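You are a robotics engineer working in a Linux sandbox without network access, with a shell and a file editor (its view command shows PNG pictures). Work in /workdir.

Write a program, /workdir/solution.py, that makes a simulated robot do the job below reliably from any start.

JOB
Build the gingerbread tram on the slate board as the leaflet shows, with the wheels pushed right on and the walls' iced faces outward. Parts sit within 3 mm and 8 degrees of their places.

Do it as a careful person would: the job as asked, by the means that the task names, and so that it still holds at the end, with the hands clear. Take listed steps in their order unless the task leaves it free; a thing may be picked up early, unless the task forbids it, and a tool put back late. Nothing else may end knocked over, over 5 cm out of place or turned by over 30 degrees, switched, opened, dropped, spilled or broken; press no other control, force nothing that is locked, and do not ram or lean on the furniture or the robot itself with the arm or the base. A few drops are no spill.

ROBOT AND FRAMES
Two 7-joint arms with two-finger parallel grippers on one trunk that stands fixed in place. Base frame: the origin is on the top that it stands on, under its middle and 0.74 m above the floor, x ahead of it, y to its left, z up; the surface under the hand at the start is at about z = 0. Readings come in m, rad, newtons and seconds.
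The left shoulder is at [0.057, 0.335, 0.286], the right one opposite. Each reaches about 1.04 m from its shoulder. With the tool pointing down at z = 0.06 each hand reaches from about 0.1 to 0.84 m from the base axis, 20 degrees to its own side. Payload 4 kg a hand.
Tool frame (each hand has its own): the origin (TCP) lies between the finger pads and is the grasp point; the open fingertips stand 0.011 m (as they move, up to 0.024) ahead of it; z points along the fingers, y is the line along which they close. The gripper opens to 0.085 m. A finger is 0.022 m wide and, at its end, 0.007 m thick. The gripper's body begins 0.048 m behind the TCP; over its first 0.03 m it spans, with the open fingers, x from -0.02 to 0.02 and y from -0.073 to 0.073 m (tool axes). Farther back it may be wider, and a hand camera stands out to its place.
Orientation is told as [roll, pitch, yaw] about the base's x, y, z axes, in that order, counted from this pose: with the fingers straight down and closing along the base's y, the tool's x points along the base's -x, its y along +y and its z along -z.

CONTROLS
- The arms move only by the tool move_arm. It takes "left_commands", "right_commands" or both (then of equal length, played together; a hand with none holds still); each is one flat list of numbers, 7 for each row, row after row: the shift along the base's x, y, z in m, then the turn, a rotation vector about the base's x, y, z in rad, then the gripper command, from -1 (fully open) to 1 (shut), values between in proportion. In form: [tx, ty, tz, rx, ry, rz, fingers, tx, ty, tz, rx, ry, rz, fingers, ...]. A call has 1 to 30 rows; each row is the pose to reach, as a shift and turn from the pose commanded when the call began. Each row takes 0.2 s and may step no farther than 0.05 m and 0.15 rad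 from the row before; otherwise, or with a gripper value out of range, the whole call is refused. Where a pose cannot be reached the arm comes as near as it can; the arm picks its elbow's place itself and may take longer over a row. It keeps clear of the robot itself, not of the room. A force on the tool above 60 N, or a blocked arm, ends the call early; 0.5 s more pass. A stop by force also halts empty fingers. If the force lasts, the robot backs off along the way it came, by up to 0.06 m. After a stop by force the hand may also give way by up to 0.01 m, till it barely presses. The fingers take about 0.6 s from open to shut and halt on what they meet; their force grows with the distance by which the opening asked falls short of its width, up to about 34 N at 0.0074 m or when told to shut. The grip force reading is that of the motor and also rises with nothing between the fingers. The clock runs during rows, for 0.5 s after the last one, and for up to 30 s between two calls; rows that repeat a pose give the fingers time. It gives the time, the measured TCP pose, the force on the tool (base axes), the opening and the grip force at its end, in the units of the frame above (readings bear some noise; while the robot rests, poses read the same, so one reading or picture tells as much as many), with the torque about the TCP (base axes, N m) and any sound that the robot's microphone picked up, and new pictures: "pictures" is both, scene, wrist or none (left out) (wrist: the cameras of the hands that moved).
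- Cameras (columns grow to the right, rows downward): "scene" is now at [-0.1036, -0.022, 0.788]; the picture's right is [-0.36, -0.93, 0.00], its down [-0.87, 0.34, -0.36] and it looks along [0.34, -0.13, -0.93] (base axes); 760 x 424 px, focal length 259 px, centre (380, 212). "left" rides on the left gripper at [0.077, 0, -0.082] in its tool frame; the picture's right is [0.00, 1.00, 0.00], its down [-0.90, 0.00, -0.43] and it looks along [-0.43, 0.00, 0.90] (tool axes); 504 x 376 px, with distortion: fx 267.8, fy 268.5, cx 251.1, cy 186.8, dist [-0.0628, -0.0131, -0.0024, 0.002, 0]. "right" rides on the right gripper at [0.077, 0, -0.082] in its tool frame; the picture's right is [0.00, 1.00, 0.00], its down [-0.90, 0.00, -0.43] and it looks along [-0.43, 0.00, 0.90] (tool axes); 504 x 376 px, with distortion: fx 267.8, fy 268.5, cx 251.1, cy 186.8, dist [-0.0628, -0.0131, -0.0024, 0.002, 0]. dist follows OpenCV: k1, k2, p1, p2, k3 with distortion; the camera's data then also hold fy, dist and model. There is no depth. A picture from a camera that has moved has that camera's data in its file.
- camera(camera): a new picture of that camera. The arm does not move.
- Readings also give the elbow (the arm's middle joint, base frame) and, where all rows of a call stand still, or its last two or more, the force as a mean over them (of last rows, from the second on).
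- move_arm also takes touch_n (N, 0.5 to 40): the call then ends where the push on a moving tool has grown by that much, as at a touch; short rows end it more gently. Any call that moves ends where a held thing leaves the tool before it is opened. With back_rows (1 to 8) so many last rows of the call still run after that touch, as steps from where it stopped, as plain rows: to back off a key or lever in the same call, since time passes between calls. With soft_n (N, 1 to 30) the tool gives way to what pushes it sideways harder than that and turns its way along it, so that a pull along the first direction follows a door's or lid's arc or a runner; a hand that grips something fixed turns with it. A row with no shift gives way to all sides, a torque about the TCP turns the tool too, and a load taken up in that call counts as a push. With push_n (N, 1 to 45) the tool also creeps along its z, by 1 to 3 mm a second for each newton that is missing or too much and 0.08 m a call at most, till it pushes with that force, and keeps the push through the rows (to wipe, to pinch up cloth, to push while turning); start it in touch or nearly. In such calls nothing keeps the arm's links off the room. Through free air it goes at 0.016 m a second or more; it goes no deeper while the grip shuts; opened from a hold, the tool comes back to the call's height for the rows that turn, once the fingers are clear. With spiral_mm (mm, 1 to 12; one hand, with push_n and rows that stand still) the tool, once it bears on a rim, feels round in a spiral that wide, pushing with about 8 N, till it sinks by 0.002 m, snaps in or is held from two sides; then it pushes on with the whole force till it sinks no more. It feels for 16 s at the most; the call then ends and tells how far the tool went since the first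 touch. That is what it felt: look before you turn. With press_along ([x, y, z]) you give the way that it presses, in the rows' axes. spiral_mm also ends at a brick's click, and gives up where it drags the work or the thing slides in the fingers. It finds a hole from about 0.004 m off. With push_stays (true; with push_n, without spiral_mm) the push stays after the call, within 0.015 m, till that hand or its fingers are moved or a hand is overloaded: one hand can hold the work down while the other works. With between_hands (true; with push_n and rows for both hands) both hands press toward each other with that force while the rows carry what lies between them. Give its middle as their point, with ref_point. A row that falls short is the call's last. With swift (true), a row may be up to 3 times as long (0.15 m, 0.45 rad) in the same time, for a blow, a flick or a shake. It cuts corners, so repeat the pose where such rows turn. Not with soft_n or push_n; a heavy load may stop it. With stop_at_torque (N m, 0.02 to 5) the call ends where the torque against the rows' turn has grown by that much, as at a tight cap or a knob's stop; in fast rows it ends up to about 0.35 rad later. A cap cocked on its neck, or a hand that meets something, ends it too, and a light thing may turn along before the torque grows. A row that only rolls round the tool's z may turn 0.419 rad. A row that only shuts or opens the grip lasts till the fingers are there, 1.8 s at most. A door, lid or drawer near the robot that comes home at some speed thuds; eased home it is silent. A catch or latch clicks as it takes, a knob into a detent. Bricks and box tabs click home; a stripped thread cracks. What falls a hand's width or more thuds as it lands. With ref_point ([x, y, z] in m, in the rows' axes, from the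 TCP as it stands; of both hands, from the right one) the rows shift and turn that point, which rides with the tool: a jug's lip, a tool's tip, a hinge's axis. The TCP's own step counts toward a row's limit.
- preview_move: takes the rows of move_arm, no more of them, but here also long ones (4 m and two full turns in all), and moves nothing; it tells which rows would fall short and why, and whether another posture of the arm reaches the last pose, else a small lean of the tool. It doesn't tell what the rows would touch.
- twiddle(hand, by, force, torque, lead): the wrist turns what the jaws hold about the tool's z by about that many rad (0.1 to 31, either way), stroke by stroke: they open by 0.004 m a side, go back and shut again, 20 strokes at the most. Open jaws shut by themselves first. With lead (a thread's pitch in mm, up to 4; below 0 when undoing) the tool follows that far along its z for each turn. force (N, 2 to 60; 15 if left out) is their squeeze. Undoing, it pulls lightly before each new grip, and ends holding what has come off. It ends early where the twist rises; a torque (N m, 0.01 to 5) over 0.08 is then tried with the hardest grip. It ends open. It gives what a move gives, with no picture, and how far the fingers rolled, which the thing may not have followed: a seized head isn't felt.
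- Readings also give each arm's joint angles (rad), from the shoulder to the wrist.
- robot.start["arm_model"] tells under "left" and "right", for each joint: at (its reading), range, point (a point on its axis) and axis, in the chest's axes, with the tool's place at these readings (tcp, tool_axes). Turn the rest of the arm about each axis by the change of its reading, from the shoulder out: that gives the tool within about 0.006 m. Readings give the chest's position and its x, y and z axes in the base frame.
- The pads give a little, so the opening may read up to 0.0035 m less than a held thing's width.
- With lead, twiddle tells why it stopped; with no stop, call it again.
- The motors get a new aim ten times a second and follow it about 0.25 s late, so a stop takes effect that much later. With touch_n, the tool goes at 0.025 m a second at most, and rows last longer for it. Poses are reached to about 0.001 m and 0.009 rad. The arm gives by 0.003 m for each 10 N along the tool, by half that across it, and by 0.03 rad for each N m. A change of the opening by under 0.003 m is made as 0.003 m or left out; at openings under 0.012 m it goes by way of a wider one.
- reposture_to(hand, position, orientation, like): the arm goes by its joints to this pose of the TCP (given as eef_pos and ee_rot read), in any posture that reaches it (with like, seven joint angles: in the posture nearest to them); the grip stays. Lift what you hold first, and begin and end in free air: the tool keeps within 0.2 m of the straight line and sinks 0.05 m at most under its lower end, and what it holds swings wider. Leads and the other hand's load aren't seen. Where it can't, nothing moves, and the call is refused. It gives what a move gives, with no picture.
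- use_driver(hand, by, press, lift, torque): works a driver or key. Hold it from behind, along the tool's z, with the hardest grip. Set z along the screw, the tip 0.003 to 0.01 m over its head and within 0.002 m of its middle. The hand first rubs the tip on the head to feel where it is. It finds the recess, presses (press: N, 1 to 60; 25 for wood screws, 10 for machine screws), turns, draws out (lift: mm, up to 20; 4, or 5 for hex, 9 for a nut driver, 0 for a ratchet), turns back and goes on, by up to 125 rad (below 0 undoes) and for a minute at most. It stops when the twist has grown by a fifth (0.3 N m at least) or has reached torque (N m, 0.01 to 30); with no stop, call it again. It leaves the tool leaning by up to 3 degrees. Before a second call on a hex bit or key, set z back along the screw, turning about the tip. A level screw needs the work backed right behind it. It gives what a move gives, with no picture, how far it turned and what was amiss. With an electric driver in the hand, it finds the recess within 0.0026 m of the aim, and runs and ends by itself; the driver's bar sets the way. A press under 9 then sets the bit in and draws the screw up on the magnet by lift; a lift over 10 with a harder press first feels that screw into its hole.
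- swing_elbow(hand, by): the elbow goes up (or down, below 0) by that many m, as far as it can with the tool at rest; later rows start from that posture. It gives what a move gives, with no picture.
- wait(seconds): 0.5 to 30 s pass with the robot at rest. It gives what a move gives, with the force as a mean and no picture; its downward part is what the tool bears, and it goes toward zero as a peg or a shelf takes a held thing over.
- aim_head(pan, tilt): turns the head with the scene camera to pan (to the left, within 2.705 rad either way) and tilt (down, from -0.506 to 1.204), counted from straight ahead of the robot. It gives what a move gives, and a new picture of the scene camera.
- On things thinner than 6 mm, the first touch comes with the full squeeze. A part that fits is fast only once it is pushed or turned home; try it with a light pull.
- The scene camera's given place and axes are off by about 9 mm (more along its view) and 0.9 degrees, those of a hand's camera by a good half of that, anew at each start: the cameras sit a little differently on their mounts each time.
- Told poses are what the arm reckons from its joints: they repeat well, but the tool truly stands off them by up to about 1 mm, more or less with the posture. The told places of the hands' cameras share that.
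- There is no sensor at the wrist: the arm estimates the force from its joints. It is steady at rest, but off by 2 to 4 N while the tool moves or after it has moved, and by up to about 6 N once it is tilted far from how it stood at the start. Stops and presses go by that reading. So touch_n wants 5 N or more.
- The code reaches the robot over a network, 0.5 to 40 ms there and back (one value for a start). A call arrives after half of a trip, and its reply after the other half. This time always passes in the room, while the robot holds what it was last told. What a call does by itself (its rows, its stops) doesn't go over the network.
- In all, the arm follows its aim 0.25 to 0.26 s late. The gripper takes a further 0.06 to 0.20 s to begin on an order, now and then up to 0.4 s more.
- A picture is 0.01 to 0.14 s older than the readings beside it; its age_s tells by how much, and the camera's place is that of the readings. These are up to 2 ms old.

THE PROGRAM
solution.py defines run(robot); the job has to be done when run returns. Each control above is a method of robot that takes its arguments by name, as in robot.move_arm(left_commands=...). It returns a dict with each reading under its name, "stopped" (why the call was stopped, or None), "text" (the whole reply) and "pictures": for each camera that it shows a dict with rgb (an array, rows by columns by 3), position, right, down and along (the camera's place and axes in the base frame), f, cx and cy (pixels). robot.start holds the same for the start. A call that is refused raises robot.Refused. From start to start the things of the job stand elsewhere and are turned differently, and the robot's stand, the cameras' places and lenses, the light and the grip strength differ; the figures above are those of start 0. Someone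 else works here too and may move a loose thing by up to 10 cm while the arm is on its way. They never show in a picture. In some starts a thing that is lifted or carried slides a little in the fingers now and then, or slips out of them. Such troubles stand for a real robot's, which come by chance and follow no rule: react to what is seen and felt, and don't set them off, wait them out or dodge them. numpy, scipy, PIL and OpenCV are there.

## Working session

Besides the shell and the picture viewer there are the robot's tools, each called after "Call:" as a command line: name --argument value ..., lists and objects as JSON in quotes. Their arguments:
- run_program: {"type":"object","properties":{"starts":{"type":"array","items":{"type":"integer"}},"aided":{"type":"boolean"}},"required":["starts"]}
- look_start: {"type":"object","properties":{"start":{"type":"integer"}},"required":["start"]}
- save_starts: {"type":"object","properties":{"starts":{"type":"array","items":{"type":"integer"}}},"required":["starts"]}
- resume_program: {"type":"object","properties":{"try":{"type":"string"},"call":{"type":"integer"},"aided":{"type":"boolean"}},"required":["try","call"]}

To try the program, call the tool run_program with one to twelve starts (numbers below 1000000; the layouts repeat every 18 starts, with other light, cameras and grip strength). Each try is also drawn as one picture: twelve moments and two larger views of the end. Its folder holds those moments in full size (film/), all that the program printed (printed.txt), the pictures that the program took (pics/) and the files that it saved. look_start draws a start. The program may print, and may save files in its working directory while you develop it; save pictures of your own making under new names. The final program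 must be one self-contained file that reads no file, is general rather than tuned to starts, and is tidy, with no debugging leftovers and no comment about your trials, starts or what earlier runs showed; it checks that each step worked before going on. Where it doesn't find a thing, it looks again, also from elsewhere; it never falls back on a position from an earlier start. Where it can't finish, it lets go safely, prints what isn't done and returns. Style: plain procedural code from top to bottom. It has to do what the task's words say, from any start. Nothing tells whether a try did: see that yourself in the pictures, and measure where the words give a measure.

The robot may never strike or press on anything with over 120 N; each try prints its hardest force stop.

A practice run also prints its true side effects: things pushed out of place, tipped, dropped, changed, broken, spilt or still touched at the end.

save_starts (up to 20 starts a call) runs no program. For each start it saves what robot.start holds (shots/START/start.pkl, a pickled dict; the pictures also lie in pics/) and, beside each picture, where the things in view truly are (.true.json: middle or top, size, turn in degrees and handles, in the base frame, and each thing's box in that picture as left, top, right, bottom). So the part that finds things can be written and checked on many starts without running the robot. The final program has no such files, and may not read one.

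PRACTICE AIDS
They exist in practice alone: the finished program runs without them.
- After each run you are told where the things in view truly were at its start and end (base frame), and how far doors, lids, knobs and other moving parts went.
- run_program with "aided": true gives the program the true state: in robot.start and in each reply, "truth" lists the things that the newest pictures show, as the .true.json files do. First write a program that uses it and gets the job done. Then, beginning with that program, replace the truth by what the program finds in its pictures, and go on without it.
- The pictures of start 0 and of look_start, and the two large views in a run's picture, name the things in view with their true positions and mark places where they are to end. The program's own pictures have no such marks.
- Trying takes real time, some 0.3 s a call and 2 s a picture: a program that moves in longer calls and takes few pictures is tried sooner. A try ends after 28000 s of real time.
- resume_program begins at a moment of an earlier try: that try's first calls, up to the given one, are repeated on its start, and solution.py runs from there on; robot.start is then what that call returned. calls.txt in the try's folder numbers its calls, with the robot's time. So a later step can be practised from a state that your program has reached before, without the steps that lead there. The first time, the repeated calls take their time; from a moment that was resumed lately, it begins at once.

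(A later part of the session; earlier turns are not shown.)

```bash
cd /workdir && cat src/d_move.py src/e_world.py
```

```text
# ---------------------------------------------------------------- the arms

HANDS = ('left', 'right')
SIDE = {'left': 1, 'right': -1}
UP = np.array([0.0, 0.0, 1.0])
TRAVEL_HEIGHT = 0.27
FULLY_OPEN = 0.085
NOW = {}
AIM = {}
OPENING = {hand: FULLY_OPEN for hand in HANDS}
MOUNT = {camera: np.eye(4) for camera in (*HANDS, 'scene')}


class Trouble(Exception):
    """A step has not worked."""


def call(control, **arguments):
    try:
        NOW.update(getattr(NOW['robot'], control)(**arguments))
    except NOW['robot'].Refused as refusal:
        raise Trouble(str(refusal))
    return NOW.get('stopped')


def other(hand):
    return HANDS[hand == 'left']


def tool(hand):
    roll, pitch, yaw = NOW[hand + '_ee_rot']
    return frame(*NOW[hand + '_eef_pos'], yaw, pitch, roll) @ DOWN


def shifted(pose, shift):
    return frame(*shift) @ pose


def way_between(start, goal):
    """Shift and rotation vector from one pose to another, in the base's axes."""
    return np.r_[goal[:3, 3] - start[:3, 3], Rotation.from_matrix(goal[:3, :3] @ start[:3, :3].T).as_rotvec()]


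def arm_at(hand, joints):
    """The places of the joints and the pose of the tool at these joint angles."""
    arm = NOW['arm_model'][hand]
    pose, points = frame(*NOW['chest position']), []
    for angle, rest, point, axis in zip(joints, arm['at'], arm['point'], arm['axis']):
        turn = nudge([0, 0, 0, *np.multiply(axis, angle - rest)])
        turn[:3, 3] = point - turn[:3, :3] @ point
        points.append(place(pose, point))
        pose = pose @ turn
    end = frame(*arm['tcp'])
    end[:3, :3] = np.transpose(arm['tool_axes'])
    return np.array(points), pose @ end


def posture(hand, goal):
    """Joint angles for a tool pose, elbow up and away from the joints' ends, and how awkward they are (over 1: no use)."""
    arm = NOW['arm_model'][hand]
    limits = np.transpose(arm['range']) + np.outer(BOTH, [0.2, 0.1, 0.2, 0.07, 0.2, 0.1, 0.25])
    x, y = goal[:2, 3] - 0.3 * goal[:2, 2] - arm['point'][0][:2]
    bearing = SIDE[hand] * np.arctan2(y, x)
    seed = [-bearing, 0.6, 0, 1.6, 0, 0.9, wrap(np.pi + bearing - SIDE[hand] * yaw_of(goal @ DOWN))]

    def faults(joints):
        return np.r_[way_between(arm_at(hand, joints)[1], goal) * ([400] * 3 + [150] * 3), 0.4 * joints[[2, 4]]]

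    best = least_squares(faults, np.clip(seed, limits[0] + 0.01, limits[1] - 0.01), bounds=limits, max_nfev=25, ftol=1e-3)
    points = arm_at(hand, best.x)[0]
    links = np.vstack([np.linspace(points[3], points[5], 12), np.linspace(points[5], goal[:3, 3] - 0.08 * goal[:3, 2], 8)])
    return best.x, norm(best.fun) + max(0, 0.13 - norm(links[:, :2] + np.outer(links[:, 2], [0.08, 0])).min()) * 40


def rows_through(hand, goals, step):
    """Rows from the commanded pose straight through the goals, with one more to come to rest."""
    ways = [np.zeros(6)]
    for goal in goals:
        way = way_between(AIM[hand], goal)
        count = max(norm((way - ways[-1])[:3]) / step, norm((way - ways[-1])[3:]) / 0.13)
        ways += list(np.linspace(ways[-1], way, int(min(count, 28 // len(goals) - 1)) + 2)[1:])
    fingers = 1 - 2 * OPENING[hand] / FULLY_OPEN
    return {hand + '_commands': [float(value) for way in ways[1:] + ways[-1:] for value in (*way, fingers)]}


def move(hand, *goals, step=0.04, **options):
    """Moves the tool and keeps track of the commanded pose. Gives the reason for a stop, if any."""
    start, line = AIM[hand], (goals[-1] - AIM[hand])[:3, 3]
    stopped = call('move_arm', **rows_through(hand, goals, step), **options)
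    AIM[hand] = goals[-1]
    if stopped and 'touch_n' in options:
        AIM[hand] = shifted(goals[-1], line * ((tool(hand) - start)[:3, 3] @ line / (line @ line) - 1))
    if 'push_n' in options or norm((tool(hand) - AIM[hand])[:3, 3]) > (3 * MM if stopped else 15 * MM):
        AIM[hand] = tool(hand)
    return stopped


def go(hand, *goals, **options):
    """A move through free air that has to arrive."""
    for _ in range(2):
        stopped = move(hand, *goals, **options)
        left = way_between(tool(hand), goals[-1])
        if stopped:
            raise Trouble(stopped)
        if norm(left[:3]) < 2 * MM and norm(left[3:]) < 0.025:
            return
        NOTE('short', left / MM)
        AIM[hand], goals = tool(hand), goals[-1:]
    raise Trouble('a pose was not reached')


def set_fingers(hand, opening):
    OPENING[hand] = np.clip(opening, 0, FULLY_OPEN)
    move(hand, AIM[hand])
    return NOW[hand + '_grip_width']


def holding(hand):
    """Whether something keeps the fingers wider than they were asked to be."""
    return NOW[hand + '_grip_width'] > OPENING[hand] + 1 * MM


def raised(pose, height):
    return shifted(pose, UP * max(height - pose[2, 3], 0))


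def above(pose, height, aside=0.0):
    return shifted(pose @ frame(y=aside), UP * height)


def swing(hand, goal):
    """Goes up, and by the joints over to above the goal."""
    if tool(hand)[2, 3] < TRAVEL_HEIGHT - 0.02:
        move(hand, raised(AIM[hand], TRAVEL_HEIGHT))
    high = raised(goal, TRAVEL_HEIGHT)
    stopped = call('reposture_to', hand=hand, position=high[:3, 3].tolist(), like=posture(hand, goal)[0].tolist(),
                   orientation=Rotation.from_matrix((high @ DOWN)[:3, :3]).as_euler('xyz').tolist())
    AIM[hand] = tool(hand) if stopped else high
    if stopped:
        raise Trouble(stopped)


def park(hand):
    spot = frame(0.25, SIDE[hand] * 0.6, 0.36, -SIDE[hand] * 1.2) @ DOWN
    if norm(tool(hand)[:3, 3] - spot[:3, 3]) > 0.03:
        swing(hand, spot)


def travel(hand, goal, *later):
    """Takes the hand to the goal, in a posture from which it can go on to the later poses."""
    park(other(hand))
    swing(hand, goal)
    call('preview_move', **rows_through(hand, (goal, *later), 0.1))
    if 'fall short' in NOW['text']:
        raise Trouble(NOW['text'])
    if goal[2, 3] < TRAVEL_HEIGHT:
        go(hand, goal)


# ---------------------------------------------------------------- where things are

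NOWHERE = frame(9.0)
HALF_TURN = at(yaw=180)
SOLID, POSE, CARRIER = {}, {}, {}
for stand, (stand_solid, contents) in STANDING.items():
    SOLID.update({stand: stand_solid, **{name: solid for name, (solid, _) in contents.items()}})
    POSE.update({stand: NOWHERE, **{name: NOWHERE @ own for name, (_, own) in contents.items()}})
    CARRIER.update({name: stand for name in contents})

# How far a fit may stray from its guess: three shifts, then three turns.
ROUGHLY = [15 * MM, 15 * MM, 3 * MM, 0.008, 0.008, 0.15]
ON_TABLE = [3 * MM, 3 * MM, 1.5 * MM, 0.004, 0.004, 0.03]
SLIGHTLY = [0.6 * MM] * 3 + [0.003, 0.003, 0.004]
SHOVED = [4 * MM, 4 * MM, 0.4 * MM, 0.002, 0.002, 0.03]
SEATED = [1 * MM, 1 * MM, 0.5 * MM, 0.02, 0.02, 0.02]


def lost(name):
    return POSE[name][0, 3] > NOWHERE[0, 3] / 2


def load_of(carrier):
    return [name for name in CARRIER if CARRIER[name] == carrier]


def group(name):
    """The thing that stands on the table with this one in it, followed by all that it carries."""
    root = CARRIER.get(name, name)
    return [root] + load_of(root)


def as_rigid(names):
    return [(SOLID[name], inv(POSE[names[0]]) @ POSE[name]) for name in names]


def all_but(names):
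    return [(SOLID[name], POSE[name]) for name in POSE if name not in names and CARRIER.get(name) not in HANDS]


def put(names, pose):
    """Notes that the first of these things is at this pose, and the others with it."""
    change = pose @ inv(POSE[names[0]])
    POSE.update({name: change @ POSE[name] for name in names})


def clearance(pose, opening, bodies, load=()):
    """The least gap between the hand and its load, taken as a heap of balls, and the bodies, the robot or the table."""
    gap, tip = opening / 2 / MM, fingertip_lead(opening) / MM
    balls = [(x, s * (gap + r), tip - back, r) for s in BOTH for back, r in ((4, 4), (12, 6), (22, 7), (32, 7))
             for x in (r - 11, 0, 11 - r)]
    balls += [(0, s * y, z, r) for s in BOTH for y, z, r in ((gap + 16, tip - 48, 16), (52, -66, 22), (18, -68, 20))]
    balls += [(0, 0, -115, 48), (0, 0, -175, 48), (80, 0, -88, 25), (55, 0, -100, 22)]
    balls = np.array(balls + [(*corner / MM, 5) for name in load for corner in corners([(SOLID[name], POSE[name])])]) * MM
    centres = place(pose, balls[:, :3])
    gaps = list(centres[:, 2] - balls[:, 3])
    for solid, body_pose in [*bodies, (ROBOT_POSTS, np.eye(4))]:
        own = place(inv(body_pose), centres)
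        near = norm(own - own.clip(solid['low'], solid['high'])) < balls[:, 3] + 0.01
        for p, (centre, radius) in itertools.product(solid['prisms'], zip(own[near], balls[near, 3])):
            u, v, w = centre[p['axes']]
            beside = min(cv2.pointPolygonTest(p['start'].astype(np.float32), (u, v), True), 0)
            gaps.append(np.hypot(beside, w - np.clip(w, p['low'][2], p['high'][2])) - radius)
    return min(gaps)


def lookouts(hand, pose, height, asides):
    """Those of the poses above and beside this one that the hand can take."""
    poses = [above(pose, height, aside) for aside in asides]
    return [p for p in poses if clearance(p, FULLY_OPEN, all_but([]), load_of(hand)) > 0.003
            and posture(hand, p)[1] < 1] or [above(pose, height)]


def look(hand):
    """A picture from the hand's camera, in which the fingers and what they hold are known to be in the way."""
    call('camera', camera=hand)
    view = make_view(NOW['pictures'][hand], MOUNT[hand])
    view['tool'] = tool(hand)
    view['hidden'] = [(SOLID[name], tool(h) @ POSE[name]) for h in HANDS for name in load_of(h)]
    view['hidden'] += [(gripper(NOW[h + '_grip_width']), tool(h)) for h in HANDS] + [(WRIST, tool(other(hand)))]
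    return view


def looking_at(point, yaw, height, lean):
    """The upright tool pose whose camera is at this height and sees the point at this angle from straight down."""
    return frame(*point[:2], 0, yaw) @ frame(0.077 - height * np.tan(lean), 0, height - 0.082) @ DOWN


def look_down_at(point):
    """A picture of a point on the table from high above, with the hand that gets there most easily."""
    options = []
    for hand, yaw in itertools.product(HANDS, np.radians(np.arange(-135, 181, 45))):
        goal = looking_at(point, yaw, 0.38, 0.3)
        cost = posture(hand, goal)[1] + 0.1 * abs(yaw) - SIDE[hand] * point[1] + len(load_of(hand))
        options.append((cost + 9 * (clearance(goal, FULLY_OPEN, all_but([]), load_of(hand)) < 0.01), hand, goal))
    _, hand, goal = min(options, key=lambda option: option[0])
    travel(hand, goal)
    return look(hand)


def fit(views, names, spread, reaches=(4, 2, 2), guess=None):
    """Fits the pose of these things as one. The spread counts along level axes."""
    guess = POSE[names[0]] if guess is None else guess
    level = frame(*guess[:3, 3], yaw_of(guess))
    found = refine(views, moved(as_rigid(names), inv(level) @ guess), level, spread, all_but(names), reaches)
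    return dict(found, pose=found['pose'] @ inv(level) @ guess)


def merit(found):
    return found['count'] * found['share']


def shows(views, names, pose):
    """Whether the colours in the pictures bear out that these things are at this pose."""
    share = favour(views, moved(as_rigid(names), pose), [], all_but(names))
    NOTE('  shows', names[0], share)
    return share > 0.6


def spot(view, names, last, radius):
    """Finds things that were at the last pose, and may have been shifted and turned since. Gives their fit, or None."""
    best = fit([view], names, ROUGHLY, (8, 4, 2, 2), last)
    if best['share'] < 0.7 or best['count'] < 15:
        attitude = frame(*-last[:2, 3]) @ last
        rest = dict(view, hidden=view['hidden'] + all_but(names))
        for _, pose in search(rest, moved(as_rigid(names), attitude), last[:2, 3], radius, np.radians(range(-90, 90, 10)))[:4]:
            best = max(best, fit([view], names, ROUGHLY, (10, 6, 3, 2), pose @ attitude), key=merit)
    NOTE('  spot', names[0], as_six(inv(last) @ best['pose']) / MM, best['share'], best['count'])
    return best if best['share'] > 0.5 and best['count'] >= 10 and shows([view], names, best['pose']) else None


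def set_right(view, board_as_seen):
    """The view with its camera moved so that it shows the board where the board is known to be."""
    change = POSE['board'] @ inv(board_as_seen)
    return dict(view, camera=change @ view['camera'], hidden=moved(view['hidden'], change))


def look_from_head():
    """A picture of the whole table, set right by the board once that is known."""
    for hand in HANDS:
        park(hand)
    call('aim_head', pan=0.0, tilt=1.08)
    view = make_view(NOW['pictures']['scene'], np.eye(4))
    found = None if lost('board') else spot(view, group('board'), POSE['board'], 0.04)
    return set_right(view, found['pose']) if found else view


def new_views(points, seen):
    """A new picture of each of these points that a hand can get to."""
    for point in points:
        try:
            seen.append(look_down_at(point))
        except Trouble as trouble:
            print(f'No picture from there: {trouble}')
            continue
        yield seen[-1]


def close_views(points, seen):
    """The two nearest pictures by the hands that show these points; then a new one."""
    clear = [view for view in seen if 'tool' in view and within(view, project(view, points)).all()
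             and np.isinf(cast(view['hidden'], view['camera'][:3, 3], points - view['camera'][:3, 3])[0]).all()]
    yield from sorted(clear, key=lambda view: norm(view['camera'][:3, 3] - points.mean(0)))[:2]
    yield from new_views([points.mean(0)], seen)


def overviews(seen):
    """Pictures of the table to search in: the head's, then the hands'. The head's is kept first among the seen ones."""
    if not seen:
        seen.append(look_from_head())
    yield seen[0]
    yield from new_views([(0.4, 0.2), (0.4, -0.2), (0.15, 0.15), (0.15, -0.15)], seen)


def find(name, seen):
    """Searches the whole table for a thing that stands on it, and makes sure of it with a hand's camera."""
    names = group(name)
    put(names, NOWHERE)
    two_faced = 'wall' in name or name == 'board' and len(names) > 1
    yaws = np.radians(range(-30, 31, 6) if name == 'leaflet' else range(0, 360 if two_faced else 180, 12))
    for overview in overviews(seen):
        for score, guess in search_table(dict(overview, hidden=overview['hidden'] + all_but(names)), as_rigid(names), yaws):
            NOTE('guess', name, float(score), guess[:2, 3] / MM)
            for view in [overview] if name == 'leaflet' else close_views(corners(moved(as_rigid(names), guess)), seen):
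                fits = [spot(view, names, guess @ turn, 0.05) for turn in (np.eye(4), HALF_TURN)[:1 + two_faced]]
                best = max(filter(None, fits), key=merit, default=None)
                if best and best['share'] > 0.65:
                    put(names, best['pose'])
                    return
    raise Trouble(f'the {name} is nowhere to be seen')


def calibrate(hand):
    """Learns how the hand's camera sits on its mount from pictures of the board, taken from several sides."""
    views, edges = [], []
    for yaw, height, lean, aside in ((-1.5, 0.36, 0.25, 0), (-0.1, 0.26, 0.4, 0.1), (1.3, 0.26, 0.25, 0), (-2.9, 0.26, 0.4, -0.1)):
        centred = looking_at(POSE['board'][:3, 3], SIDE[hand] * yaw, height, lean)
        travel(hand, lookouts(hand, centred, 0, (SIDE[hand] * aside, -SIDE[hand] * aside))[0])
        view = look(hand)
        found = spot(view, ['board'], POSE['board'], 0.12)
        if found is None:
            raise Trouble('the board is not where it was seen')
        found = fit([view], ['board'], [5 * MM] * 3 + [0.03] * 3, guess=found['pose'])
        views.append(view)
        edges.append(match_edges(view, BOARD, found['pose'], view['hidden'], 2))
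        POSE['board'] = frame(*found['pose'][:2, 3], 0, yaw_of(found['pose']))

    def errors(x):
        return np.concatenate([misfit(view, found, POSE['board'] @ nudge(x[6:]), view['told'] @ nudge(x[:6]))
                               for view, found in zip(views, edges)])

    x, spread = np.zeros(12), np.array([6 * MM] * 3 + [0.012] * 3 + [20 * MM, 20 * MM, 0.02 * MM, 0.001, 0.001, 0.1])
    for tolerance in (20, 1.5):
        x, _ = solve(errors, np.concatenate([found['weight'] for found in edges]), x, spread, tolerance)
    NOTE('calibrate', hand, x / MM, np.median(np.abs(errors(x))), len(errors(x)))
    if np.mean(np.abs(errors(x)) < 1.5) < 0.85:
        raise Trouble('the pictures of the board disagree')
    MOUNT[hand] = nudge(x[:6])
    POSE['board'] = POSE['board'] @ nudge(x[6:])
    return [dict(view, camera=view['told'] @ MOUNT[hand]) for view in views]


def survey():
    """Sets both hands' cameras right and finds the things on the table."""
    seen, waiting = [], list(HANDS)
    for _ in range(6):
        try:
            if lost('board'):
                find('board', [])
            while waiting:
                seen += calibrate(waiting[0])
                waiting.pop(0)
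            seen.insert(0, look_from_head())
            break
        except Trouble as trouble:
            print(f'Looking again: {trouble}')
            POSE['board'] = NOWHERE
    else:
        raise Trouble('the cameras could not be set right')
    for name in list(STANDING)[1:]:
        try:
            find(name, seen)
        except Trouble as trouble:
            print(f'Left for later: {trouble}')
    SHOW('survey', seen)
```

```bash
cd /workdir && cat src/f_build.py dev/hooks.py dev/build.sh
```

```text
# ---------------------------------------------------------------- choosing a grip

# 'in': how far from home the part first touches the tram and where it has caught (mm), and the push that it needs (N).
# 'holds', best first: the place of the fingertips (mm), the turn of the hand, and the part's width between the fingers.
KINDS = {
    'wheel': {'in': (15, 15, 8), 'holds': [((0, 8.3, -5.5), -90, 28)]},
    'floor': {'in': (13, 12, 14), 'holds': [((0, 0, 14), 90, 40), ((0, 0, 2.5), 0, 54), ((0, 0, 14), 0, 24)]},
    'end wall': {'in': (14, 14, 9), 'holds': [((0, 0, 38), -90, 74), ((0, 0, 48), 0, 6), ((0, 0, 48), 180, 6)]},
    'side wall': {'in': (60, 30, 9), 'holds': [((0, 0, 40), 0, 6), ((0, 0, 40), 180, 6)]},
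    'roof': {'in': (16, 16, 9), 'holds': [((0, 0, 9), 0, 30)]},
    'sign': {'in': (10, 10, 8), 'holds': [((0, 0, 4), 90, 34), ((0, 0, 4), 0, 15)]},
    'pantograph': {'in': (13, 13, 8), 'holds': [((0, 0, 14), 0, 6)]}}

# Guesses at a slide in the fingers (mm down, degrees of swing), and shifts (mm) for a part that has missed its opening.
SLIDES = [(0, 0), (4, 0), (2, 7), (2, -7), (9, 0), (2, 15), (2, -15), (8, 10), (8, -10), (-5, 0), (2, 25), (2, -25)]
PECKS = [(0, 0), (0, 0), (1.2, 0), (-1.2, 0), (0, 1.1), (0, -1.1), (2.3, 0), (-2.3, 0)]

# The leaflet's steps: the part, its place on the board, and the parts that take it.
STEPS = [*[(f'wheel {k + 1}', at(x, y, 31.4, 0 if y > 0 else 180), ['board'])
           for k, (x, y) in enumerate(rectangle(64, 39.4))],
         ('floor', at(0, 0, 46), ['board']),
         ('end wall 1', at(70, 0, 56, -90), ['floor']), ('end wall 2', at(-70, 0, 56, 90), ['floor']),
         ('side wall 1', at(0, 23, 56), ['end wall 1', 'end wall 2']),
         ('side wall 2', at(0, -23, 56, 180), ['end wall 1', 'end wall 2']),
         ('roof', at(0, 0, 116), ['end wall 1', 'end wall 2', 'side wall 1', 'side wall 2']),
         ('sign 1', at(70, 0, 122, -90), ['roof', 'end wall 1']), ('sign 2', at(-70, 0, 122, 90), ['roof', 'end wall 2']),
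         ('pantograph', at(0, 0, 136), ['roof'])]
PLACE = {'board': np.eye(4), **{name: pose for name, pose, _ in STEPS}}
SUPPORTS = {name: supports for name, _, supports in STEPS}


def kind(name):
    return name.rstrip(' 1234')


def outer_lookout(hand, pose, name):
    """Above the pose and to its side, if possible on the side of the part's outer face."""
    aside = 0.06 * np.sign(pose[:3, 1] @ POSE[name][:3, 1] + 0.5)
    return lookouts(hand, pose, 0.08, (aside, -aside))[0]


def choose_grip(name, tried):
    """The best hand and hold that reach both the part and its place without touching anything else."""
    turns = [np.eye(4)] if 'wall' in name else [np.eye(4), HALF_TURN]
    goal = POSE['board'] @ PLACE[name]
    options = []
    for rank, (tips, yaw, width) in enumerate(KINDS[kind(name)]['holds']):
        opening = min((width + (10 if kind(name) == 'wheel' else 16)) * MM, FULLY_OPEN)
        for lean, hand, before, after in itertools.product((0, 15, -15, 30, -30), HANDS, turns, turns[:1 + (kind(name) != 'wheel')]):
            hold = at(*tips, yaw) @ at(z=6) @ at(pitch=lean) @ DOWN @ frame(z=6 * MM - fingertip_lead(width * MM))
            start, end = POSE[name] @ before @ hold, goal @ after @ hold
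            key = hand, rank, lean, before is HALF_TURN, after is HALF_TURN
            cost = rank * 0.5 + abs(lean) / 20 + 0.5 * abs(start[1, 3] - SIDE[hand] * 0.3) + 0.4 * tried.count(key)
            options.append({'cost': cost, 'key': key, 'hand': hand, 'hold': before @ hold, 'turn': before @ after,
                            'start': start, 'end': end, 'width': width * MM, 'opening': opening})
    best = {'cost': 6}
    for grip in sorted(options, key=lambda grip: grip['cost']):
        if grip['cost'] > best['cost']:
            break
        gap = min(clearance(grip['start'], grip['opening'], all_but([name])),
                  clearance(grip['end'], grip['width'], all_but([name])))
        if gap > 0:
            grip['cost'] += max(0, 0.004 - gap) * 50 + sum(posture(grip['hand'], raised(grip[moment], height))[1]
                                                         for moment in ('start', 'end') for height in (0, TRAVEL_HEIGHT))
            best = min(best, grip, key=lambda grip: grip['cost'])
    if 'hand' not in best:
        raise Trouble(f'no way to take hold of the {name}')
    NOTE('grip', name, best['key'], best['cost'])
    return best


# ---------------------------------------------------------------- taking a part

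def pick(name, grip):
    hand, hold, names = grip['hand'], grip['hold'], group(name)
    OPENING[hand] = grip['opening']
    travel(hand, outer_lookout(hand, grip['start'], name), grip['start'])
    views = [look(hand)]
    found = spot(views[0], names, POSE[names[0]], 0.13)
    if found is None:
        SHOW(name + ' unseen', views)
        put(names, NOWHERE)
        raise Trouble(f'the {names[0]} is not where it was seen')
    put(names, found['pose'])
    change = way_between(grip['start'], POSE[name] @ hold)
    if norm(change[:3]) > 10 * MM or norm(change[3:]) > 0.15:
        raise Trouble(f'the {names[0]} has been moved')
    turned = POSE[name] @ HALF_TURN
    if 'wall' in name:
        NOTE('facing', favour(views, [(SOLID[name], turned)], [(SOLID[name], POSE[name])], all_but([name])))
    if 'wall' in name and favour(views, [(SOLID[name], turned)], [(SOLID[name], POSE[name])], all_but([name])) > 0.5:
        POSE[name] = turned
        raise Trouble(f'the {name} has its iced face the other way')

    top = corners([(SOLID[name], POSE[name])])[:, 2].max()
    hover = top + 8 * MM - place(POSE[name] @ hold, [0, 0, fingertip_lead(grip['opening'])])[2]
    go(hand, above(POSE[name] @ hold, 0.07), above(POSE[name] @ hold, hover))
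    views.append(look(hand))
    put(names, fit(views, names, ON_TABLE)['pose'])
    found = fit(views, [name], SEATED)
    NOTE('part', name, as_six(inv(POSE[name]) @ found['pose']) / MM, found['share'], found['count'], 'z', POSE[names[0]][2, 3] / MM)
    if found['share'] < 0.55:
        SHOW(name + ' unclear', views)
        raise Trouble(f'the {name} is not as expected')
    POSE[name] = found['pose']
    SHOW(name + ' pick', views)

    grip['start'] = POSE[name] @ hold
    go(hand, above(grip['start'], hover))
    move(hand, grip['start'], step=0.005, touch_n=10)
    if norm((tool(hand) - grip['start'])[:3, 3]) > 3 * MM:
        raise Trouble(f'the fingers have met something on their way down to the {name}')
    width = set_fingers(hand, max(grip['width'] - 5 * MM, grip['width'] / 2))
    NOTE('width', width / MM, NOW[hand + '_finger_force'], NOW[hand + '_ft_force'])
    if not holding(hand) or width > grip['width'] + 2 * MM:
        raise Trouble(f'the fingers have missed the {name}')
    grip['from'] = POSE[name] @ grip['turn']
    POSE[name], CARRIER[name] = inv(tool(hand)) @ grip['from'], hand
    go(hand, above(AIM[hand], 0.025), step=0.004)


def thin(hand):
    """Whether the hand holds a flat part by its faces, so that its own camera sees only the edge."""
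    return NOW[hand + '_grip_width'] < 9 * MM


def look_across(hand):
    """A picture of the hand's load over the tram, taken from the side by the other hand, if it can get there."""
    watcher, centre = other(hand), tool(hand)
    if norm((tool(watcher) - centre)[:3, 3]) > 0.3:
        options = []
        for yaw in -SIDE[watcher] * np.radians(range(40, 141, 20)):
            pose = raised(frame(*centre[:3, 3], yaw) @ frame(-0.16, 0, 0.12, pitch=-0.35) @ DOWN, TRAVEL_HEIGHT)
            if clearance(pose, FULLY_OPEN, all_but([])) > 0.01:
                options.append((posture(watcher, pose)[1] + 2 * abs(pose[:3, 1] @ centre[:3, 1]) ** 2, pose))
        for _, pose in sorted(options, key=lambda option: option[0])[:3]:
            OPENING[watcher] = FULLY_OPEN
            try:
                swing(watcher, pose)
                break
            except Trouble as trouble:
                print(f'No picture from there: {trouble}')
        else:
            return []
    view = look(watcher)
    found = fit([view], group('board'), ON_TABLE, (6, 3, 2, 2))
    NOTE('across', as_six(inv(POSE['board']) @ found['pose']) / MM, found['share'], found['count'])
    return [set_right(view, found['pose'])] if found['share'] > 0.5 else []


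def follow(name, hand, views):
    """Fits the part's pose in the fingers, where it may have slid or swung. False if it can't be made out."""
    if not holding(hand):
        raise Trouble(f'the {name} has slipped out of the fingers')
    pads, part = views[0]['tool'], [(SOLID[name], POSE[name])]
    bare = [dict(view, hidden=[body for body in view['hidden'] if body[0] is not SOLID[name]]) for view in views]
    steady = refine(bare, part, pads, [0.6 * MM, 1.2 * MM, 0.6 * MM, 0.004, 0.01, 0.004], all_but([]), (4, 2, 2))
    best, least = steady, 1.15 * merit(steady)
    for depth, pitch in SLIDES[:0 if thin(hand) and len(views) == 1 else None]:
        if best['share'] > (0.9 if (depth, pitch) in SLIDES[:4] else 0.65):
            break
        slid = refine(bare, part, pads @ at(z=depth, pitch=pitch), [2.5 * MM, 0.7 * MM, 3 * MM, 0.004, 0.08, 0.004], all_but([]), (9, 4, 2, 2))
        if merit(slid) > max(least, merit(best)) and slid['share'] > 0.5:
            best = slid
    NOTE('held' if best is steady else 'SLID', name, as_six(inv(pads) @ best['pose']) / MM, best['share'], best['count'], steady['share'], len(views))
    POSE[name] = inv(pads) @ best['pose'] @ POSE[name]
    return best['share'] > 0.45 or thin(hand) and len(views) == 1


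# ---------------------------------------------------------------- setting a part in

def way_out(name):
    """The direction in which the part would come off the tram."""
    return POSE['board'][:3, :3] @ PLACE[name][:3, 1 if kind(name) == 'wheel' else 2]


def look_at_place(name, hand, clear):
    """Carries the part over the tram and takes pictures from both sides of its place."""
    tram = group('board')
    for _ in range(3):
        if lost('board'):
            find('board', [])
        board = POSE['board']
        home = board @ PLACE[name] @ inv(POSE[name])
        poses = lookouts(hand, shifted(home, way_out(name) * clear), 0.05, (0.085, -0.085))
        travel(hand, *poses, home)
        views = [look(hand)]
        follow(name, hand, views)
        found = spot(views[0], tram, board, 0.13)
        put(tram, found['pose'] if found else NOWHERE)
        if norm(corners([(BOARD, board)]) - corners([(BOARD, POSE['board'])])).max() < 15 * MM:
            for pose in poses[1:]:
                go(hand, pose)
                views.append(look(hand))
            put(tram, fit(views, tram, ON_TABLE)['pose'])
            return [set_right(view, fit([view], tram, SLIGHTLY, (2, 2))['pose']) for view in views]
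        SHOW(name + ' no board', views)
    raise Trouble('the board does not stay in sight')


def judge_place(name, views):
    """Where the part belongs, judged by the parts that take it."""
    supports = SUPPORTS[name]
    near = fit(views, supports, [0.5 * MM] * 3 + [0.004, 0.004, 0.008], (2, 2))
    NOTE('place', POSE['board'][:3, 3] / MM, as_six(inv(POSE[supports[0]]) @ near['pose']) / MM, near['share'], near['count'])
    return near['pose'] @ inv(PLACE[supports[0]]) @ PLACE[name]


def look_closely(name, hand, earlier):
    """Measures the tram and the part in the fingers anew. Gives the part's place, or None if either is unclear."""
    view, before = look(hand), POSE['board']
    found = fit([view], group('board'), SHOVED, (12, 6, 3, 2))
    if found['share'] < 0.5:
        SHOW(name + ' lost tram', [view])
        return None
    put(group('board'), found['pose'])
    earlier[:] = [set_right(old, before) for old in earlier]
    views = [view] + (look_across(hand) if thin(hand) else [])
    clear = follow(name, hand, views)
    SHOW(name + ' place', views)
    return judge_place(name, earlier + [view]) if clear else None


def line_up(hand, goal, tip, out):
    """The arm stops anywhere within its dead band, so it comes in anew till the part's tip is right over its place."""
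    for k in range(5):
        off = place(goal, tip) - place(tool(hand), tip)
        if k and norm(np.cross(off, out)) < (0.22 + 0.05 * k) * MM:
            break
        aim = shifted(goal, place(goal, tip) - goal[:3, 3] - tool(hand)[:3, :3] @ tip) if k else goal
        go(hand, shifted(aim, (2 * out + 1.5 * np.array([np.cos(2.4 * k), np.sin(2.4 * k), 0]) + UP) * MM), aim)


def at_distance(hand, home, out, distance):
    """The commanded pose, moved along the way out till it is so far from home."""
    return shifted(AIM[hand], out * (distance - (AIM[hand] - home)[:3, 3] @ out))


def push(hand, home, out, distance, force):
    """Pushes gently along the way in till the part is so far from home, or bears."""
    move(hand, at_distance(hand, home, out, distance), step=0.001, touch_n=force)
    NOTE('pushed', POSE['board'][:3, :3].T @ (tool(hand) - home)[:3, 3] / MM, NOW[hand + '_ft_force'])


def insert(name, hand):
    """Starts the part into its opening, makes sure by sight that it has caught, and pushes it home."""
    touch, catch, force = KINDS[kind(name)]['in']
    touch, catch = touch * MM, catch * MM
    earlier = look_at_place(name, hand, touch + 5 * MM)
    entry = above(shifted(judge_place(name, earlier) @ inv(POSE[name]), way_out(name) * (touch + 4 * MM)), 4 * MM)
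    go(hand, above(entry, 0.03), entry)
    for along, across in PECKS:
        goal = look_closely(name, hand, earlier)
        if goal is None:
            raise Trouble(f'the {name} and its place are not both to be seen')
        home, out = goal @ inv(POSE[name]), way_out(name)
        home = shifted(home, (along * np.cross(out, home[:3, 1]) + across * home[:3, 1]) * MM)
        tip = place(POSE[name], [0, 0, 0 if kind(name) == 'wheel' else SOLID[name]['low'][2]])
        line_up(hand, shifted(home, out * (touch + 3 * MM)), tip, out)
        push(hand, home, out, catch - 8 * MM, force)
        goal = look_closely(name, hand, earlier)
        off = None if goal is None else way_between(goal, tool(hand) @ POSE[name])
        NOTE('caught', name, (along, across), off is not None and (off[:3] @ out / MM, norm(np.cross(off[:3], out)) / MM, norm(off[3:])))
        if off is not None and off[:3] @ out < catch - 4.5 * MM and norm(np.cross(off[:3], out)) < 4 * MM and norm(off[3:]) < 0.12:
            push(hand, goal @ inv(POSE[name]), out, -2.5 * MM, force + 3)
            return
        go(hand, at_distance(hand, home, out, touch + 6 * MM), step=0.004)
    raise Trouble(f'the {name} does not go in')


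def release(hand):
    """Opens the fingers a little and lifts them off whatever they held."""
    for name in load_of(hand):
        POSE[name] = tool(hand) @ POSE[name] if holding(hand) else NOWHERE
        del CARRIER[name]
    set_fingers(hand, max(NOW[hand + '_grip_width'] + 9 * MM, 15 * MM))
    move(hand, above(AIM[hand], 0.05), step=0.015)


def check(name, hand):
    """Makes sure by sight that the part sits in its place."""
    park(other(hand))
    POSE[name], CARRIER[name] = POSE['board'] @ PLACE[name], 'board'
    go(hand, outer_lookout(hand, above(AIM[hand], -0.05), name))
    views = [look(hand)]
    put(group('board'), fit(views, group('board')[:-1], ON_TABLE)['pose'])
    POSE[name] = POSE['board'] @ PLACE[name]
    spread = [0.7 * MM, 3 * MM, 0.7 * MM] if kind(name) == 'wheel' else [0.7 * MM, 0.7 * MM, 3 * MM]
    found = fit(views, [name], spread + [0.03] * 3, (8, 4, 2))
    off = as_six(inv(POSE[name]) @ found['pose'])
    there = found['share'] > 0.3 and shows(views, [name], found['pose'])
    NOTE('CHECK', name, off / MM, found['share'], found['count'], there)
    SHOW(name + ' check', views)
    if not there or np.abs(off[:3]).max() > 3 * MM or norm(off[3:]) > 0.08:
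        POSE[name] = found['pose'] if there else NOWHERE
        del CARRIER[name]
        raise Trouble(f'the {name} does not sit in its place')


# ---------------------------------------------------------------- the job

def put_back(name, grip):
    """Sets the part down where it was taken."""
    hand, goal = grip['hand'], grip['from'] @ inv(POSE[name])
    travel(hand, above(goal, 0.03))
    move(hand, above(goal, -2 * MM), step=0.002, touch_n=8)
    release(hand)


def build(name):
    grip, tried = None, []
    for _ in range(8):
        try:
            if grip and not (load_of(grip['hand']) and holding(grip['hand'])):
                release(grip['hand'])
            elif grip and tried[-3:] == [grip['key']] * 3:
                put_back(name, grip)
            if CARRIER.get(name) not in HANDS:
                grip = None
                if lost(name):
                    find(group(name)[0], [])
                grip = choose_grip(name, tried)
                pick(name, grip)
            insert(name, grip['hand'])
            release(grip['hand'])
            check(name, grip['hand'])
            return
        except Trouble as trouble:
            print(f'Trying again: {trouble}')
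            NOTE('TROUBLE', name, trouble)
            if grip:
                SHOW(name + ' trouble', [look(grip['hand'])])
                tried.append(grip['key'])
            else:
                put(group(name), NOWHERE)
    if CARRIER.get(name) in HANDS:
        put_back(name, grip)
    raise Trouble(f'the {name} could not be set in')


def run(robot):
    NOW.update(robot.start, robot=robot)
    AIM.update({hand: tool(hand) for hand in HANDS})
    try:
        survey()
        for name, _, _ in STEPS:
            build(name)
    except Trouble as trouble:
        print(f'Stopping: {trouble}')
    for hand in HANDS:
        park(hand)
    missing = [name for name, _, _ in STEPS if CARRIER.get(name) != 'board']
    print('Not done: ' + ', '.join(missing) if missing else 'The tram is built.')


# ---- dev hooks
import time, pickle
np.set_printoptions(precision=2, suppress=True, linewidth=200)
_T0 = time.time(); _N = [0]
def NOTE(*a):
    print('[%d %.0f/%.0f]' % (_N[0], NOW.get('clock', 0), time.time() - _T0), *[('%.3f' % x if isinstance(x, float) else x) for x in a], flush=True, file=open('log.txt', 'a'))
_call = call
def call(control, **k):
    _N[0] += 1
    return _call(control, **k)
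_mv = make_view
def make_view(picture, mount):
    v = _mv(picture, mount); v['raw'] = picture['rgb']; v['n'] = _N[0]
    h = min(HANDS, key=lambda h: norm(tool(h)[:3, 3] - v['told'][:3, 3])); v['hand'] = h; v['width'] = NOW[h + '_grip_width']; v['tools'] = {k: (tool(k), NOW[k + '_grip_width']) for k in HANDS}
    return v
def overlay(v, bodies, sc=2):
    im = cv2.resize(v['raw'][:, :, ::-1].copy(), None, fx=sc, fy=sc, interpolation=cv2.INTER_CUBIC)
    eye = v['camera'][:3, 3]
    for solid, pose in bodies:
        pts = place(pose, solid['edges'][::2, 0]); px = project(v, pts); ok = within(v, px)
        if not ok.any(): continue
        pts, px = pts[ok], px[ok]
        d = cast([*bodies, *[b for b in v['hidden'] if b[0]['prisms'][0]['paint'] == 10]], eye, pts - eye)[0]
        for x, y in ((px + 0.5) * sc - 0.5)[(1 - d) * norm(pts - eye) < 0.0006]: im[int(round(y)):int(round(y)) + 1 + (sc > 3), int(round(x)):int(round(x)) + 1 + (sc > 3)] = (255, 255, 0)
    return im[::-1, ::-1]
def SHOW(label, views):
    ims = [cv2.resize(overlay(v, all_but([]) + [(SOLID[n], tool(CARRIER[n]) @ POSE[n]) for n in POSE if CARRIER.get(n) in HANDS]), (1008, 752)) for v in views]
    cv2.imwrite('s%03d_%s.jpg' % (_N[0], label.replace(' ', '_')), np.hstack(ims), [cv2.IMWRITE_JPEG_QUALITY, 92])
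    names = {id(s): n for n, s in SOLID.items()}
    pickle.dump({'views': [{k: x for k, x in v.items() if k not in ('rgb', 'shares', 'hidden', 'fingers')} for v in views], 'POSE': dict(POSE), 'CARRIER': dict(CARRIER), 'MOUNT': dict(MOUNT), 'OPENING': dict(OPENING),
                 'NOW': {k: x for k, x in NOW.items() if k not in ('robot', 'pictures')}}, open('s%03d_%s.pkl' % (_N[0], label.replace(' ', '_')), 'wb'))
def restore(robot, f):
    d = pickle.load(open('/workdir/runs/' + f, 'rb'))
    NOW.update(d['NOW']); NOW.update(robot.start, robot=robot); POSE.update(d['POSE']); CARRIER.update(d['CARRIER']); MOUNT.update(d['MOUNT'])
    for h in HANDS: OPENING[h] = 0 if load_of(h) else NOW[h + '_grip_width']
    OPENING.update(d.get('OPENING', {})); AIM.update({h: tool(h) for h in HANDS})
    return d
#!/bin/bash
# dev/build.sh [extra files] : concatenates src + dev hooks into solution.py
cd /workdir; cat src/[a-z]_*.py dev/hooks.py "$@" > solution.py; python -m py_compile solution.py && wc -l solution.py
```

```bash
cd /workdir && ls runs/024_start40 | head -60; cat runs/024_start40/printed.txt | head -40; grep -n -E "floor|pushed|caught|TROUBLE" runs/024_start40/log.txt | head -90
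```

```text
calls.txt
film
film.png
log.txt
pics
printed.txt
s055_survey.jpg
s055_survey.pkl
s062_wheel_1_pick.jpg
s062_wheel_1_pick.pkl
s075_wheel_1_place.jpg
s075_wheel_1_place.pkl
s079_wheel_1_place.jpg
s079_wheel_1_place.pkl
s084_wheel_1_check.jpg
s084_wheel_1_check.pkl
s091_wheel_2_pick.jpg
s091_wheel_2_pick.pkl
s104_wheel_2_place.jpg
s104_wheel_2_place.pkl
s107_wheel_2_place.jpg
s107_wheel_2_place.pkl
s112_wheel_2_check.jpg
s112_wheel_2_check.pkl
s120_wheel_3_pick.jpg
s120_wheel_3_pick.pkl
s133_wheel_3_place.jpg
s133_wheel_3_place.pkl
s138_wheel_3_place.jpg
s138_wheel_3_place.pkl
s143_wheel_3_check.jpg
s143_wheel_3_check.pkl
s150_wheel_4_pick.jpg
s150_wheel_4_pick.pkl
s163_wheel_4_place.jpg
s163_wheel_4_place.pkl
s167_wheel_4_place.jpg
s167_wheel_4_place.pkl
s172_wheel_4_check.jpg
s172_wheel_4_check.pkl
s179_floor_pick.jpg
s179_floor_pick.pkl
s192_floor_place.jpg
s192_floor_place.pkl
s197_floor_place.jpg
s197_floor_place.pkl
s199_floor_place.jpg
s199_floor_place.pkl
s202_floor_place.jpg
s202_floor_place.pkl
s204_floor_place.jpg
s204_floor_place.pkl
s210_floor_place.jpg
s210_floor_place.pkl
s212_floor_place.jpg
s212_floor_place.pkl
s216_floor_place.jpg
s216_floor_place.pkl
s218_floor_place.jpg
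s218_floor_place.pkl
Trying again: the floor does not go in
Trying again: the floor does not go in
Trying again: the floor does not go in
Trying again: the floor does not go in
Trying again: the floor does not go in
Trying again: the floor does not go in
Trying again: the floor does not go in
Trying again: the floor does not go in
Stopping: the floor could not be set in
Not done: floor, end wall 1, end wall 2, side wall 1, side wall 2, roof, sign 1, sign 2, pantograph
24:[45 139/79] guess floor 0.761 [ 176.17 -216.32]
25:[48 148/85]   spot floor [  1.07   1.24   0.07   0.56  -1.24 -20.98] 0.984 243
26:[48 148/85]   shows floor 0.967
66:[78 249/199] pushed [ 0.06  6.8  -0.33] [-1.5, -0.3, -0.1]
69:[79 249/200] caught wheel 1 (0, 0) (np.float64(7.085525473759599), np.float64(0.44465575540031466), np.float64(0.008461600055978026))
70:[80 253/203] pushed [-0.22 -0.45 -0.08] [-5.6, 1.3, 1.4]
84:[106 307/255] pushed [ 0.43  7.49 -0.03] [-0.2, 0.2, 0.8]
87:[107 307/257] caught wheel 2 (0, 0) (np.float64(7.712074660509897), np.float64(0.1878058741846068), np.float64(0.004700027080211943))
88:[108 311/260] pushed [-0.25 -0.03 -0.45] [-4.3, 0.9, 0.6]
102:[137 362/311] pushed [ 0.21 -7.2  -0.27] [1.4, -0.8, -0.7]
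105:[138 362/312] caught wheel 3 (0, 0) (np.float64(7.419100130670467), np.float64(0.3464918269253947), np.float64(0.013276672332792045))
106:[139 366/316] pushed [ 0.34 -0.01 -0.01] [4.0, -0.8, -0.6]
120:[166 405/358] pushed [-0.06 -6.72  0.04] [1.7, -2.1, -1.9]
123:[167 405/360] caught wheel 4 (0, 0) (np.float64(6.734082474262247), np.float64(0.33668217931040273), np.float64(0.0055261024997151085))
124:[168 409/363] pushed [ 0.81  0.23 -0.42] [4.8, -2.7, -1.3]
127:[172 413/369] grip floor ('left', 0, 0, False, False) 0.369
128:[177 422/375]   spot floor [ 0.34 -0.68  0.03 -2.04  3.03  0.72] 0.989 534
129:[177 422/375]   shows floor 0.966
130:[179 423/376] part floor [ 0.01 -0.05  0.04 -4.58  0.65  0.22] 0.952 1147 z 0.505
132:[188 437/388] held floor [ -0.57   0.28   1.8    0.9  -19.76   0.05] 0.734 354 0.734 1
136:[192 442/396] held floor [ 0.21 -0.25  0.03  0.21 -4.16  0.88] 0.747 375 0.747 1
138:[196 450/403] pushed [-0.2   0.46  9.6 ] [-0.7, 2.1, 10.9]
139:[197 450/404] held floor [-0.12  0.07  0.38 -0.19 -6.09  1.42] 0.752 379 0.752 1
141:[197 450/405] caught floor (0, 0) (np.float64(9.16491060325281), np.float64(0.7440180013021295), np.float64(0.00611321289242919))
142:[199 453/409] held floor [ 0.03  0.04 -0.15  0.81  0.57 -0.53] 0.766 386 0.766 1
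144:[201 459/414] pushed [-0.63  0.26  9.23] [-0.5, 2.5, 11.4]
145:[202 459/416] held floor [-0.08  0.1   0.16 -0.27 -3.94  1.02] 0.757 381 0.757 1
147:[202 459/416] caught floor (0, 0) (np.float64(9.18045687273316), np.float64(0.7336147973271507), np.float64(0.0084723916692971))
148:[204 462/421] held floor [ 0.1   0.03 -0.48  0.81 -0.12 -0.44] 0.758 382 0.758 1
150:[209 471/429] pushed [-0.24  1.26  9.1 ] [-2.4, -1.0, 12.4]
151:[210 471/431] SLID floor [  0.69   0.03  -0.27   1.66 -29.29  -2.48] 0.756 381 0.690 1
153:[210 471/431] caught floor (1.2, 0) (np.float64(9.375423730319287), np.float64(0.5823133748419862), np.float64(0.030170222512954516))
154:[212 474/436] held floor [-0.06 -0.17 -0.26  0.54 -3.57  0.79] 0.741 377 0.741 1
156:[215 481/442] pushed [-0.64 -0.37  9.37] [-2.2, 0.7, 10.4]
157:[216 481/444] held floor [-0.11 -0.16  0.66  1.06 -2.21 -1.01] 0.808 408 0.808 1
159:[216 481/444] caught floor (-1.2, 0) (np.float64(8.992695605251544), np.float64(0.9745015396912359), np.float64(0.005512633557704668))
160:[218 484/448] held floor [ 0.1  -0.91 -0.88  4.56  0.3  -4.28] 0.753 382 0.753 1
162:[220 489/453] pushed [-0.28 -0.32 10.51] [1.1, -1.8, 1.4]
163:[221 489/455] held floor [-0.13  0.17 -0.05  0.78 -1.68  0.97] 0.751 380 0.751 1
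165:[221 489/455] caught floor (0, 1.1) (np.float64(10.577295500727992), np.float64(1.3654292555361407), np.float64(0.007379742514888055))
166:[223 492/459] held floor [ 0.32  0.31  0.34  0.65 -0.04  0.77] 0.743 378 0.743 1
168:[228 501/467] pushed [-1.37  0.75  8.31] [-3.1, -0.8, 8.7]
169:[229 501/468] held floor [ 0.14 -0.38 -0.34  3.38 -2.23 -2.2 ] 0.737 373 0.737 1
171:[229 501/468] caught floor (0, -1.1) (np.float64(8.663261944662297), np.float64(0.6893805166860218), np.float64(0.00875171930035466))
172:[231 503/472] held floor [ 0.05  0.38 -0.06  2.5  -2.01 -1.89] 0.731 369 0.731 1
174:[236 512/480] pushed [-0.17 -0.86 10.57] [0.1, -2.0, 1.3]
175:[237 512/481] held floor [-0.49  0.54 -0.33 -2.91 -8.89  7.34] 0.740 396 0.740 1
177:[237 512/482] caught floor (2.3, 0) (np.float64(11.057291023745695), np.float64(3.1260414322675127), np.float64(0.013380378608196462))
178:[239 515/486] held floor [ 0.48  0.25 -0.28  0.55 -0.43  0.57] 0.769 390 0.769 1
180:[245 526/495] pushed [ 0.11 -1.17  9.17] [-0.2, 0.6, 11.5]
181:[246 526/496] held floor [-0.28 -0.02  0.42  0.45 -4.21  0.2 ] 0.765 385 0.765 1
183:[246 526/497] caught floor (-2.3, 0) (np.float64(8.825530679632777), np.float64(1.4432968995966786), np.float64(0.00579602031803817))
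184:[247 529/499] TROUBLE floor the floor does not go in
185:[253 533/506] held floor [ 0.27  0.16 -0.19  1.09  1.91 -0.94] 0.729 366 0.729 1
189:[257 538/514] held floor [ 0.02 -0.    0.21 -0.37 -0.8   1.87] 0.780 396 0.780 1
191:[259 544/519] pushed [-0.65  0.55  9.24] [-1.8, 2.2, 9.9]
192:[260 544/520] held floor [-0.03 -0.29  0.13  0.58 -1.54  0.44] 0.772 392 0.772 1
194:[260 544/521] caught floor (0, 0) (np.float64(9.125130425516723), np.float64(0.7911935573677242), np.float64(0.002750382239895281))
195:[262 547/525] held floor [ 0.18  0.3  -0.54  0.04  1.72  0.59] 0.775 392 0.775 1
197:[266 555/532] pushed [-0.58  0.51  9.09] [-2.3, 1.6, 12.0]
198:[267 555/533] held floor [-0.25  0.2   0.08 -0.13 -2.62  1.07] 0.781 395 0.781 1
200:[267 555/534] caught floor (0, 0) (np.float64(9.124989960361319), np.float64(0.7690138247915337), np.float64(0.003441251787086103))
201:[269 558/538] held floor [ 0.28 -0.07  0.37  0.75  1.54 -0.59] 0.779 398 0.779 1
203:[272 566/545] pushed [-0.5   1.27  8.99] [-3.1, 0.6, 10.6]
204:[273 566/546] held floor [-0.21  0.14 -0.34  0.3  -4.23  1.41] 0.757 384 0.757 1
206:[273 566/547] caught floor (1.2, 0) (np.float64(9.198857610540925), np.float64(0.6005214658500102), np.float64(0.010101193001315636))
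207:[275 568/551] held floor [ 0.   -0.29  0.02  0.83 -2.59  0.7 ] 0.747 380 0.747 1
209:[280 578/560] pushed [-0.53 -0.05  9.05] [-0.4, 0.8, 10.5]
210:[281 578/561] held floor [ 0.06  0.13  0.14  0.84 -5.79  0.04] 0.795 403 0.795 1
212:[281 578/562] caught floor (-1.2, 0) (np.float64(8.785788034917513), np.float64(1.2967318049828633), np.float64(0.005844482749788115))
213:[283 581/566] held floor [ 0.25 -0.   -0.36  1.1  -1.4  -0.87] 0.796 402 0.796 1
215:[285 587/571] pushed [0.47 0.68 8.83] [0.1, 0.8, -0.2]
216:[286 587/573] held floor [ 0.11  0.12 -0.33  0.07 -3.57  0.69] 0.802 405 0.802 1
218:[286 587/573] caught floor (0, 1.1) (np.float64(9.026338174199658), np.float64(0.8109942839279105), np.float64(0.009681585513240306))
219:[288 590/578] held floor [ 0.05 -0.2   0.19  0.45 -2.19  0.1 ] 0.793 399 0.793 1
221:[294 600/587] pushed [-0.94  0.46  9.1 ] [0.8, -2.1, 7.1]
222:[295 600/589] held floor [-0.    0.59 -0.05 -0.49 -0.92  0.17] 0.806 406 0.806 1
224:[295 600/589] caught floor (0, -1.1) (np.float64(9.07864704354072), np.float64(0.7269374135393228), np.float64(0.009482894924261008))
225:[297 603/594] held floor [-0.08 -0.12 -0.07 -0.09 -0.38  0.18] 0.800 403 0.800 1
227:[303 613/603] pushed [ 0.17  1.22 10.66] [-0.6, -1.9, 0.5]
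228:[304 613/604] held floor [ 0.2   0.28 -0.12 -1.25 -0.81  1.41] 0.780 415 0.780 1
230:[304 613/605] caught floor (2.3, 0) (np.float64(10.71548125654469), np.float64(1.0925984083119806), np.float64(0.0022398109276065537))
231:[306 616/609] held floor [-0.14 -0.22  0.01 -0.31 -1.72  0.59] 0.812 411 0.812 1
233:[312 627/618] pushed [-0.31 -0.84  8.21] [4.2, 2.5, 6.4]
234:[313 627/620] held floor [ 0.21  0.42 -0.01 -1.54 -0.96 -0.49] 0.823 414 0.823 1
236:[313 627/620] caught floor (-2.3, 0) (np.float64(8.36793317881374), np.float64(1.4512149284893996), np.float64(0.00737126371388026))
237:[314 630/623] TROUBLE floor the floor does not go in
238:[320 634/629] held floor [ 0.08  0.28 -0.22 -0.82 -2.34  0.65] 0.719 359 0.719 1
242:[324 639/637] held floor [-0.2  -0.18  0.14 -1.75  0.93  2.21] 0.831 417 0.831 1
244:[330 650/646] pushed [-0.5   0.94  8.13] [-4.0, 0.2, 9.1]
```

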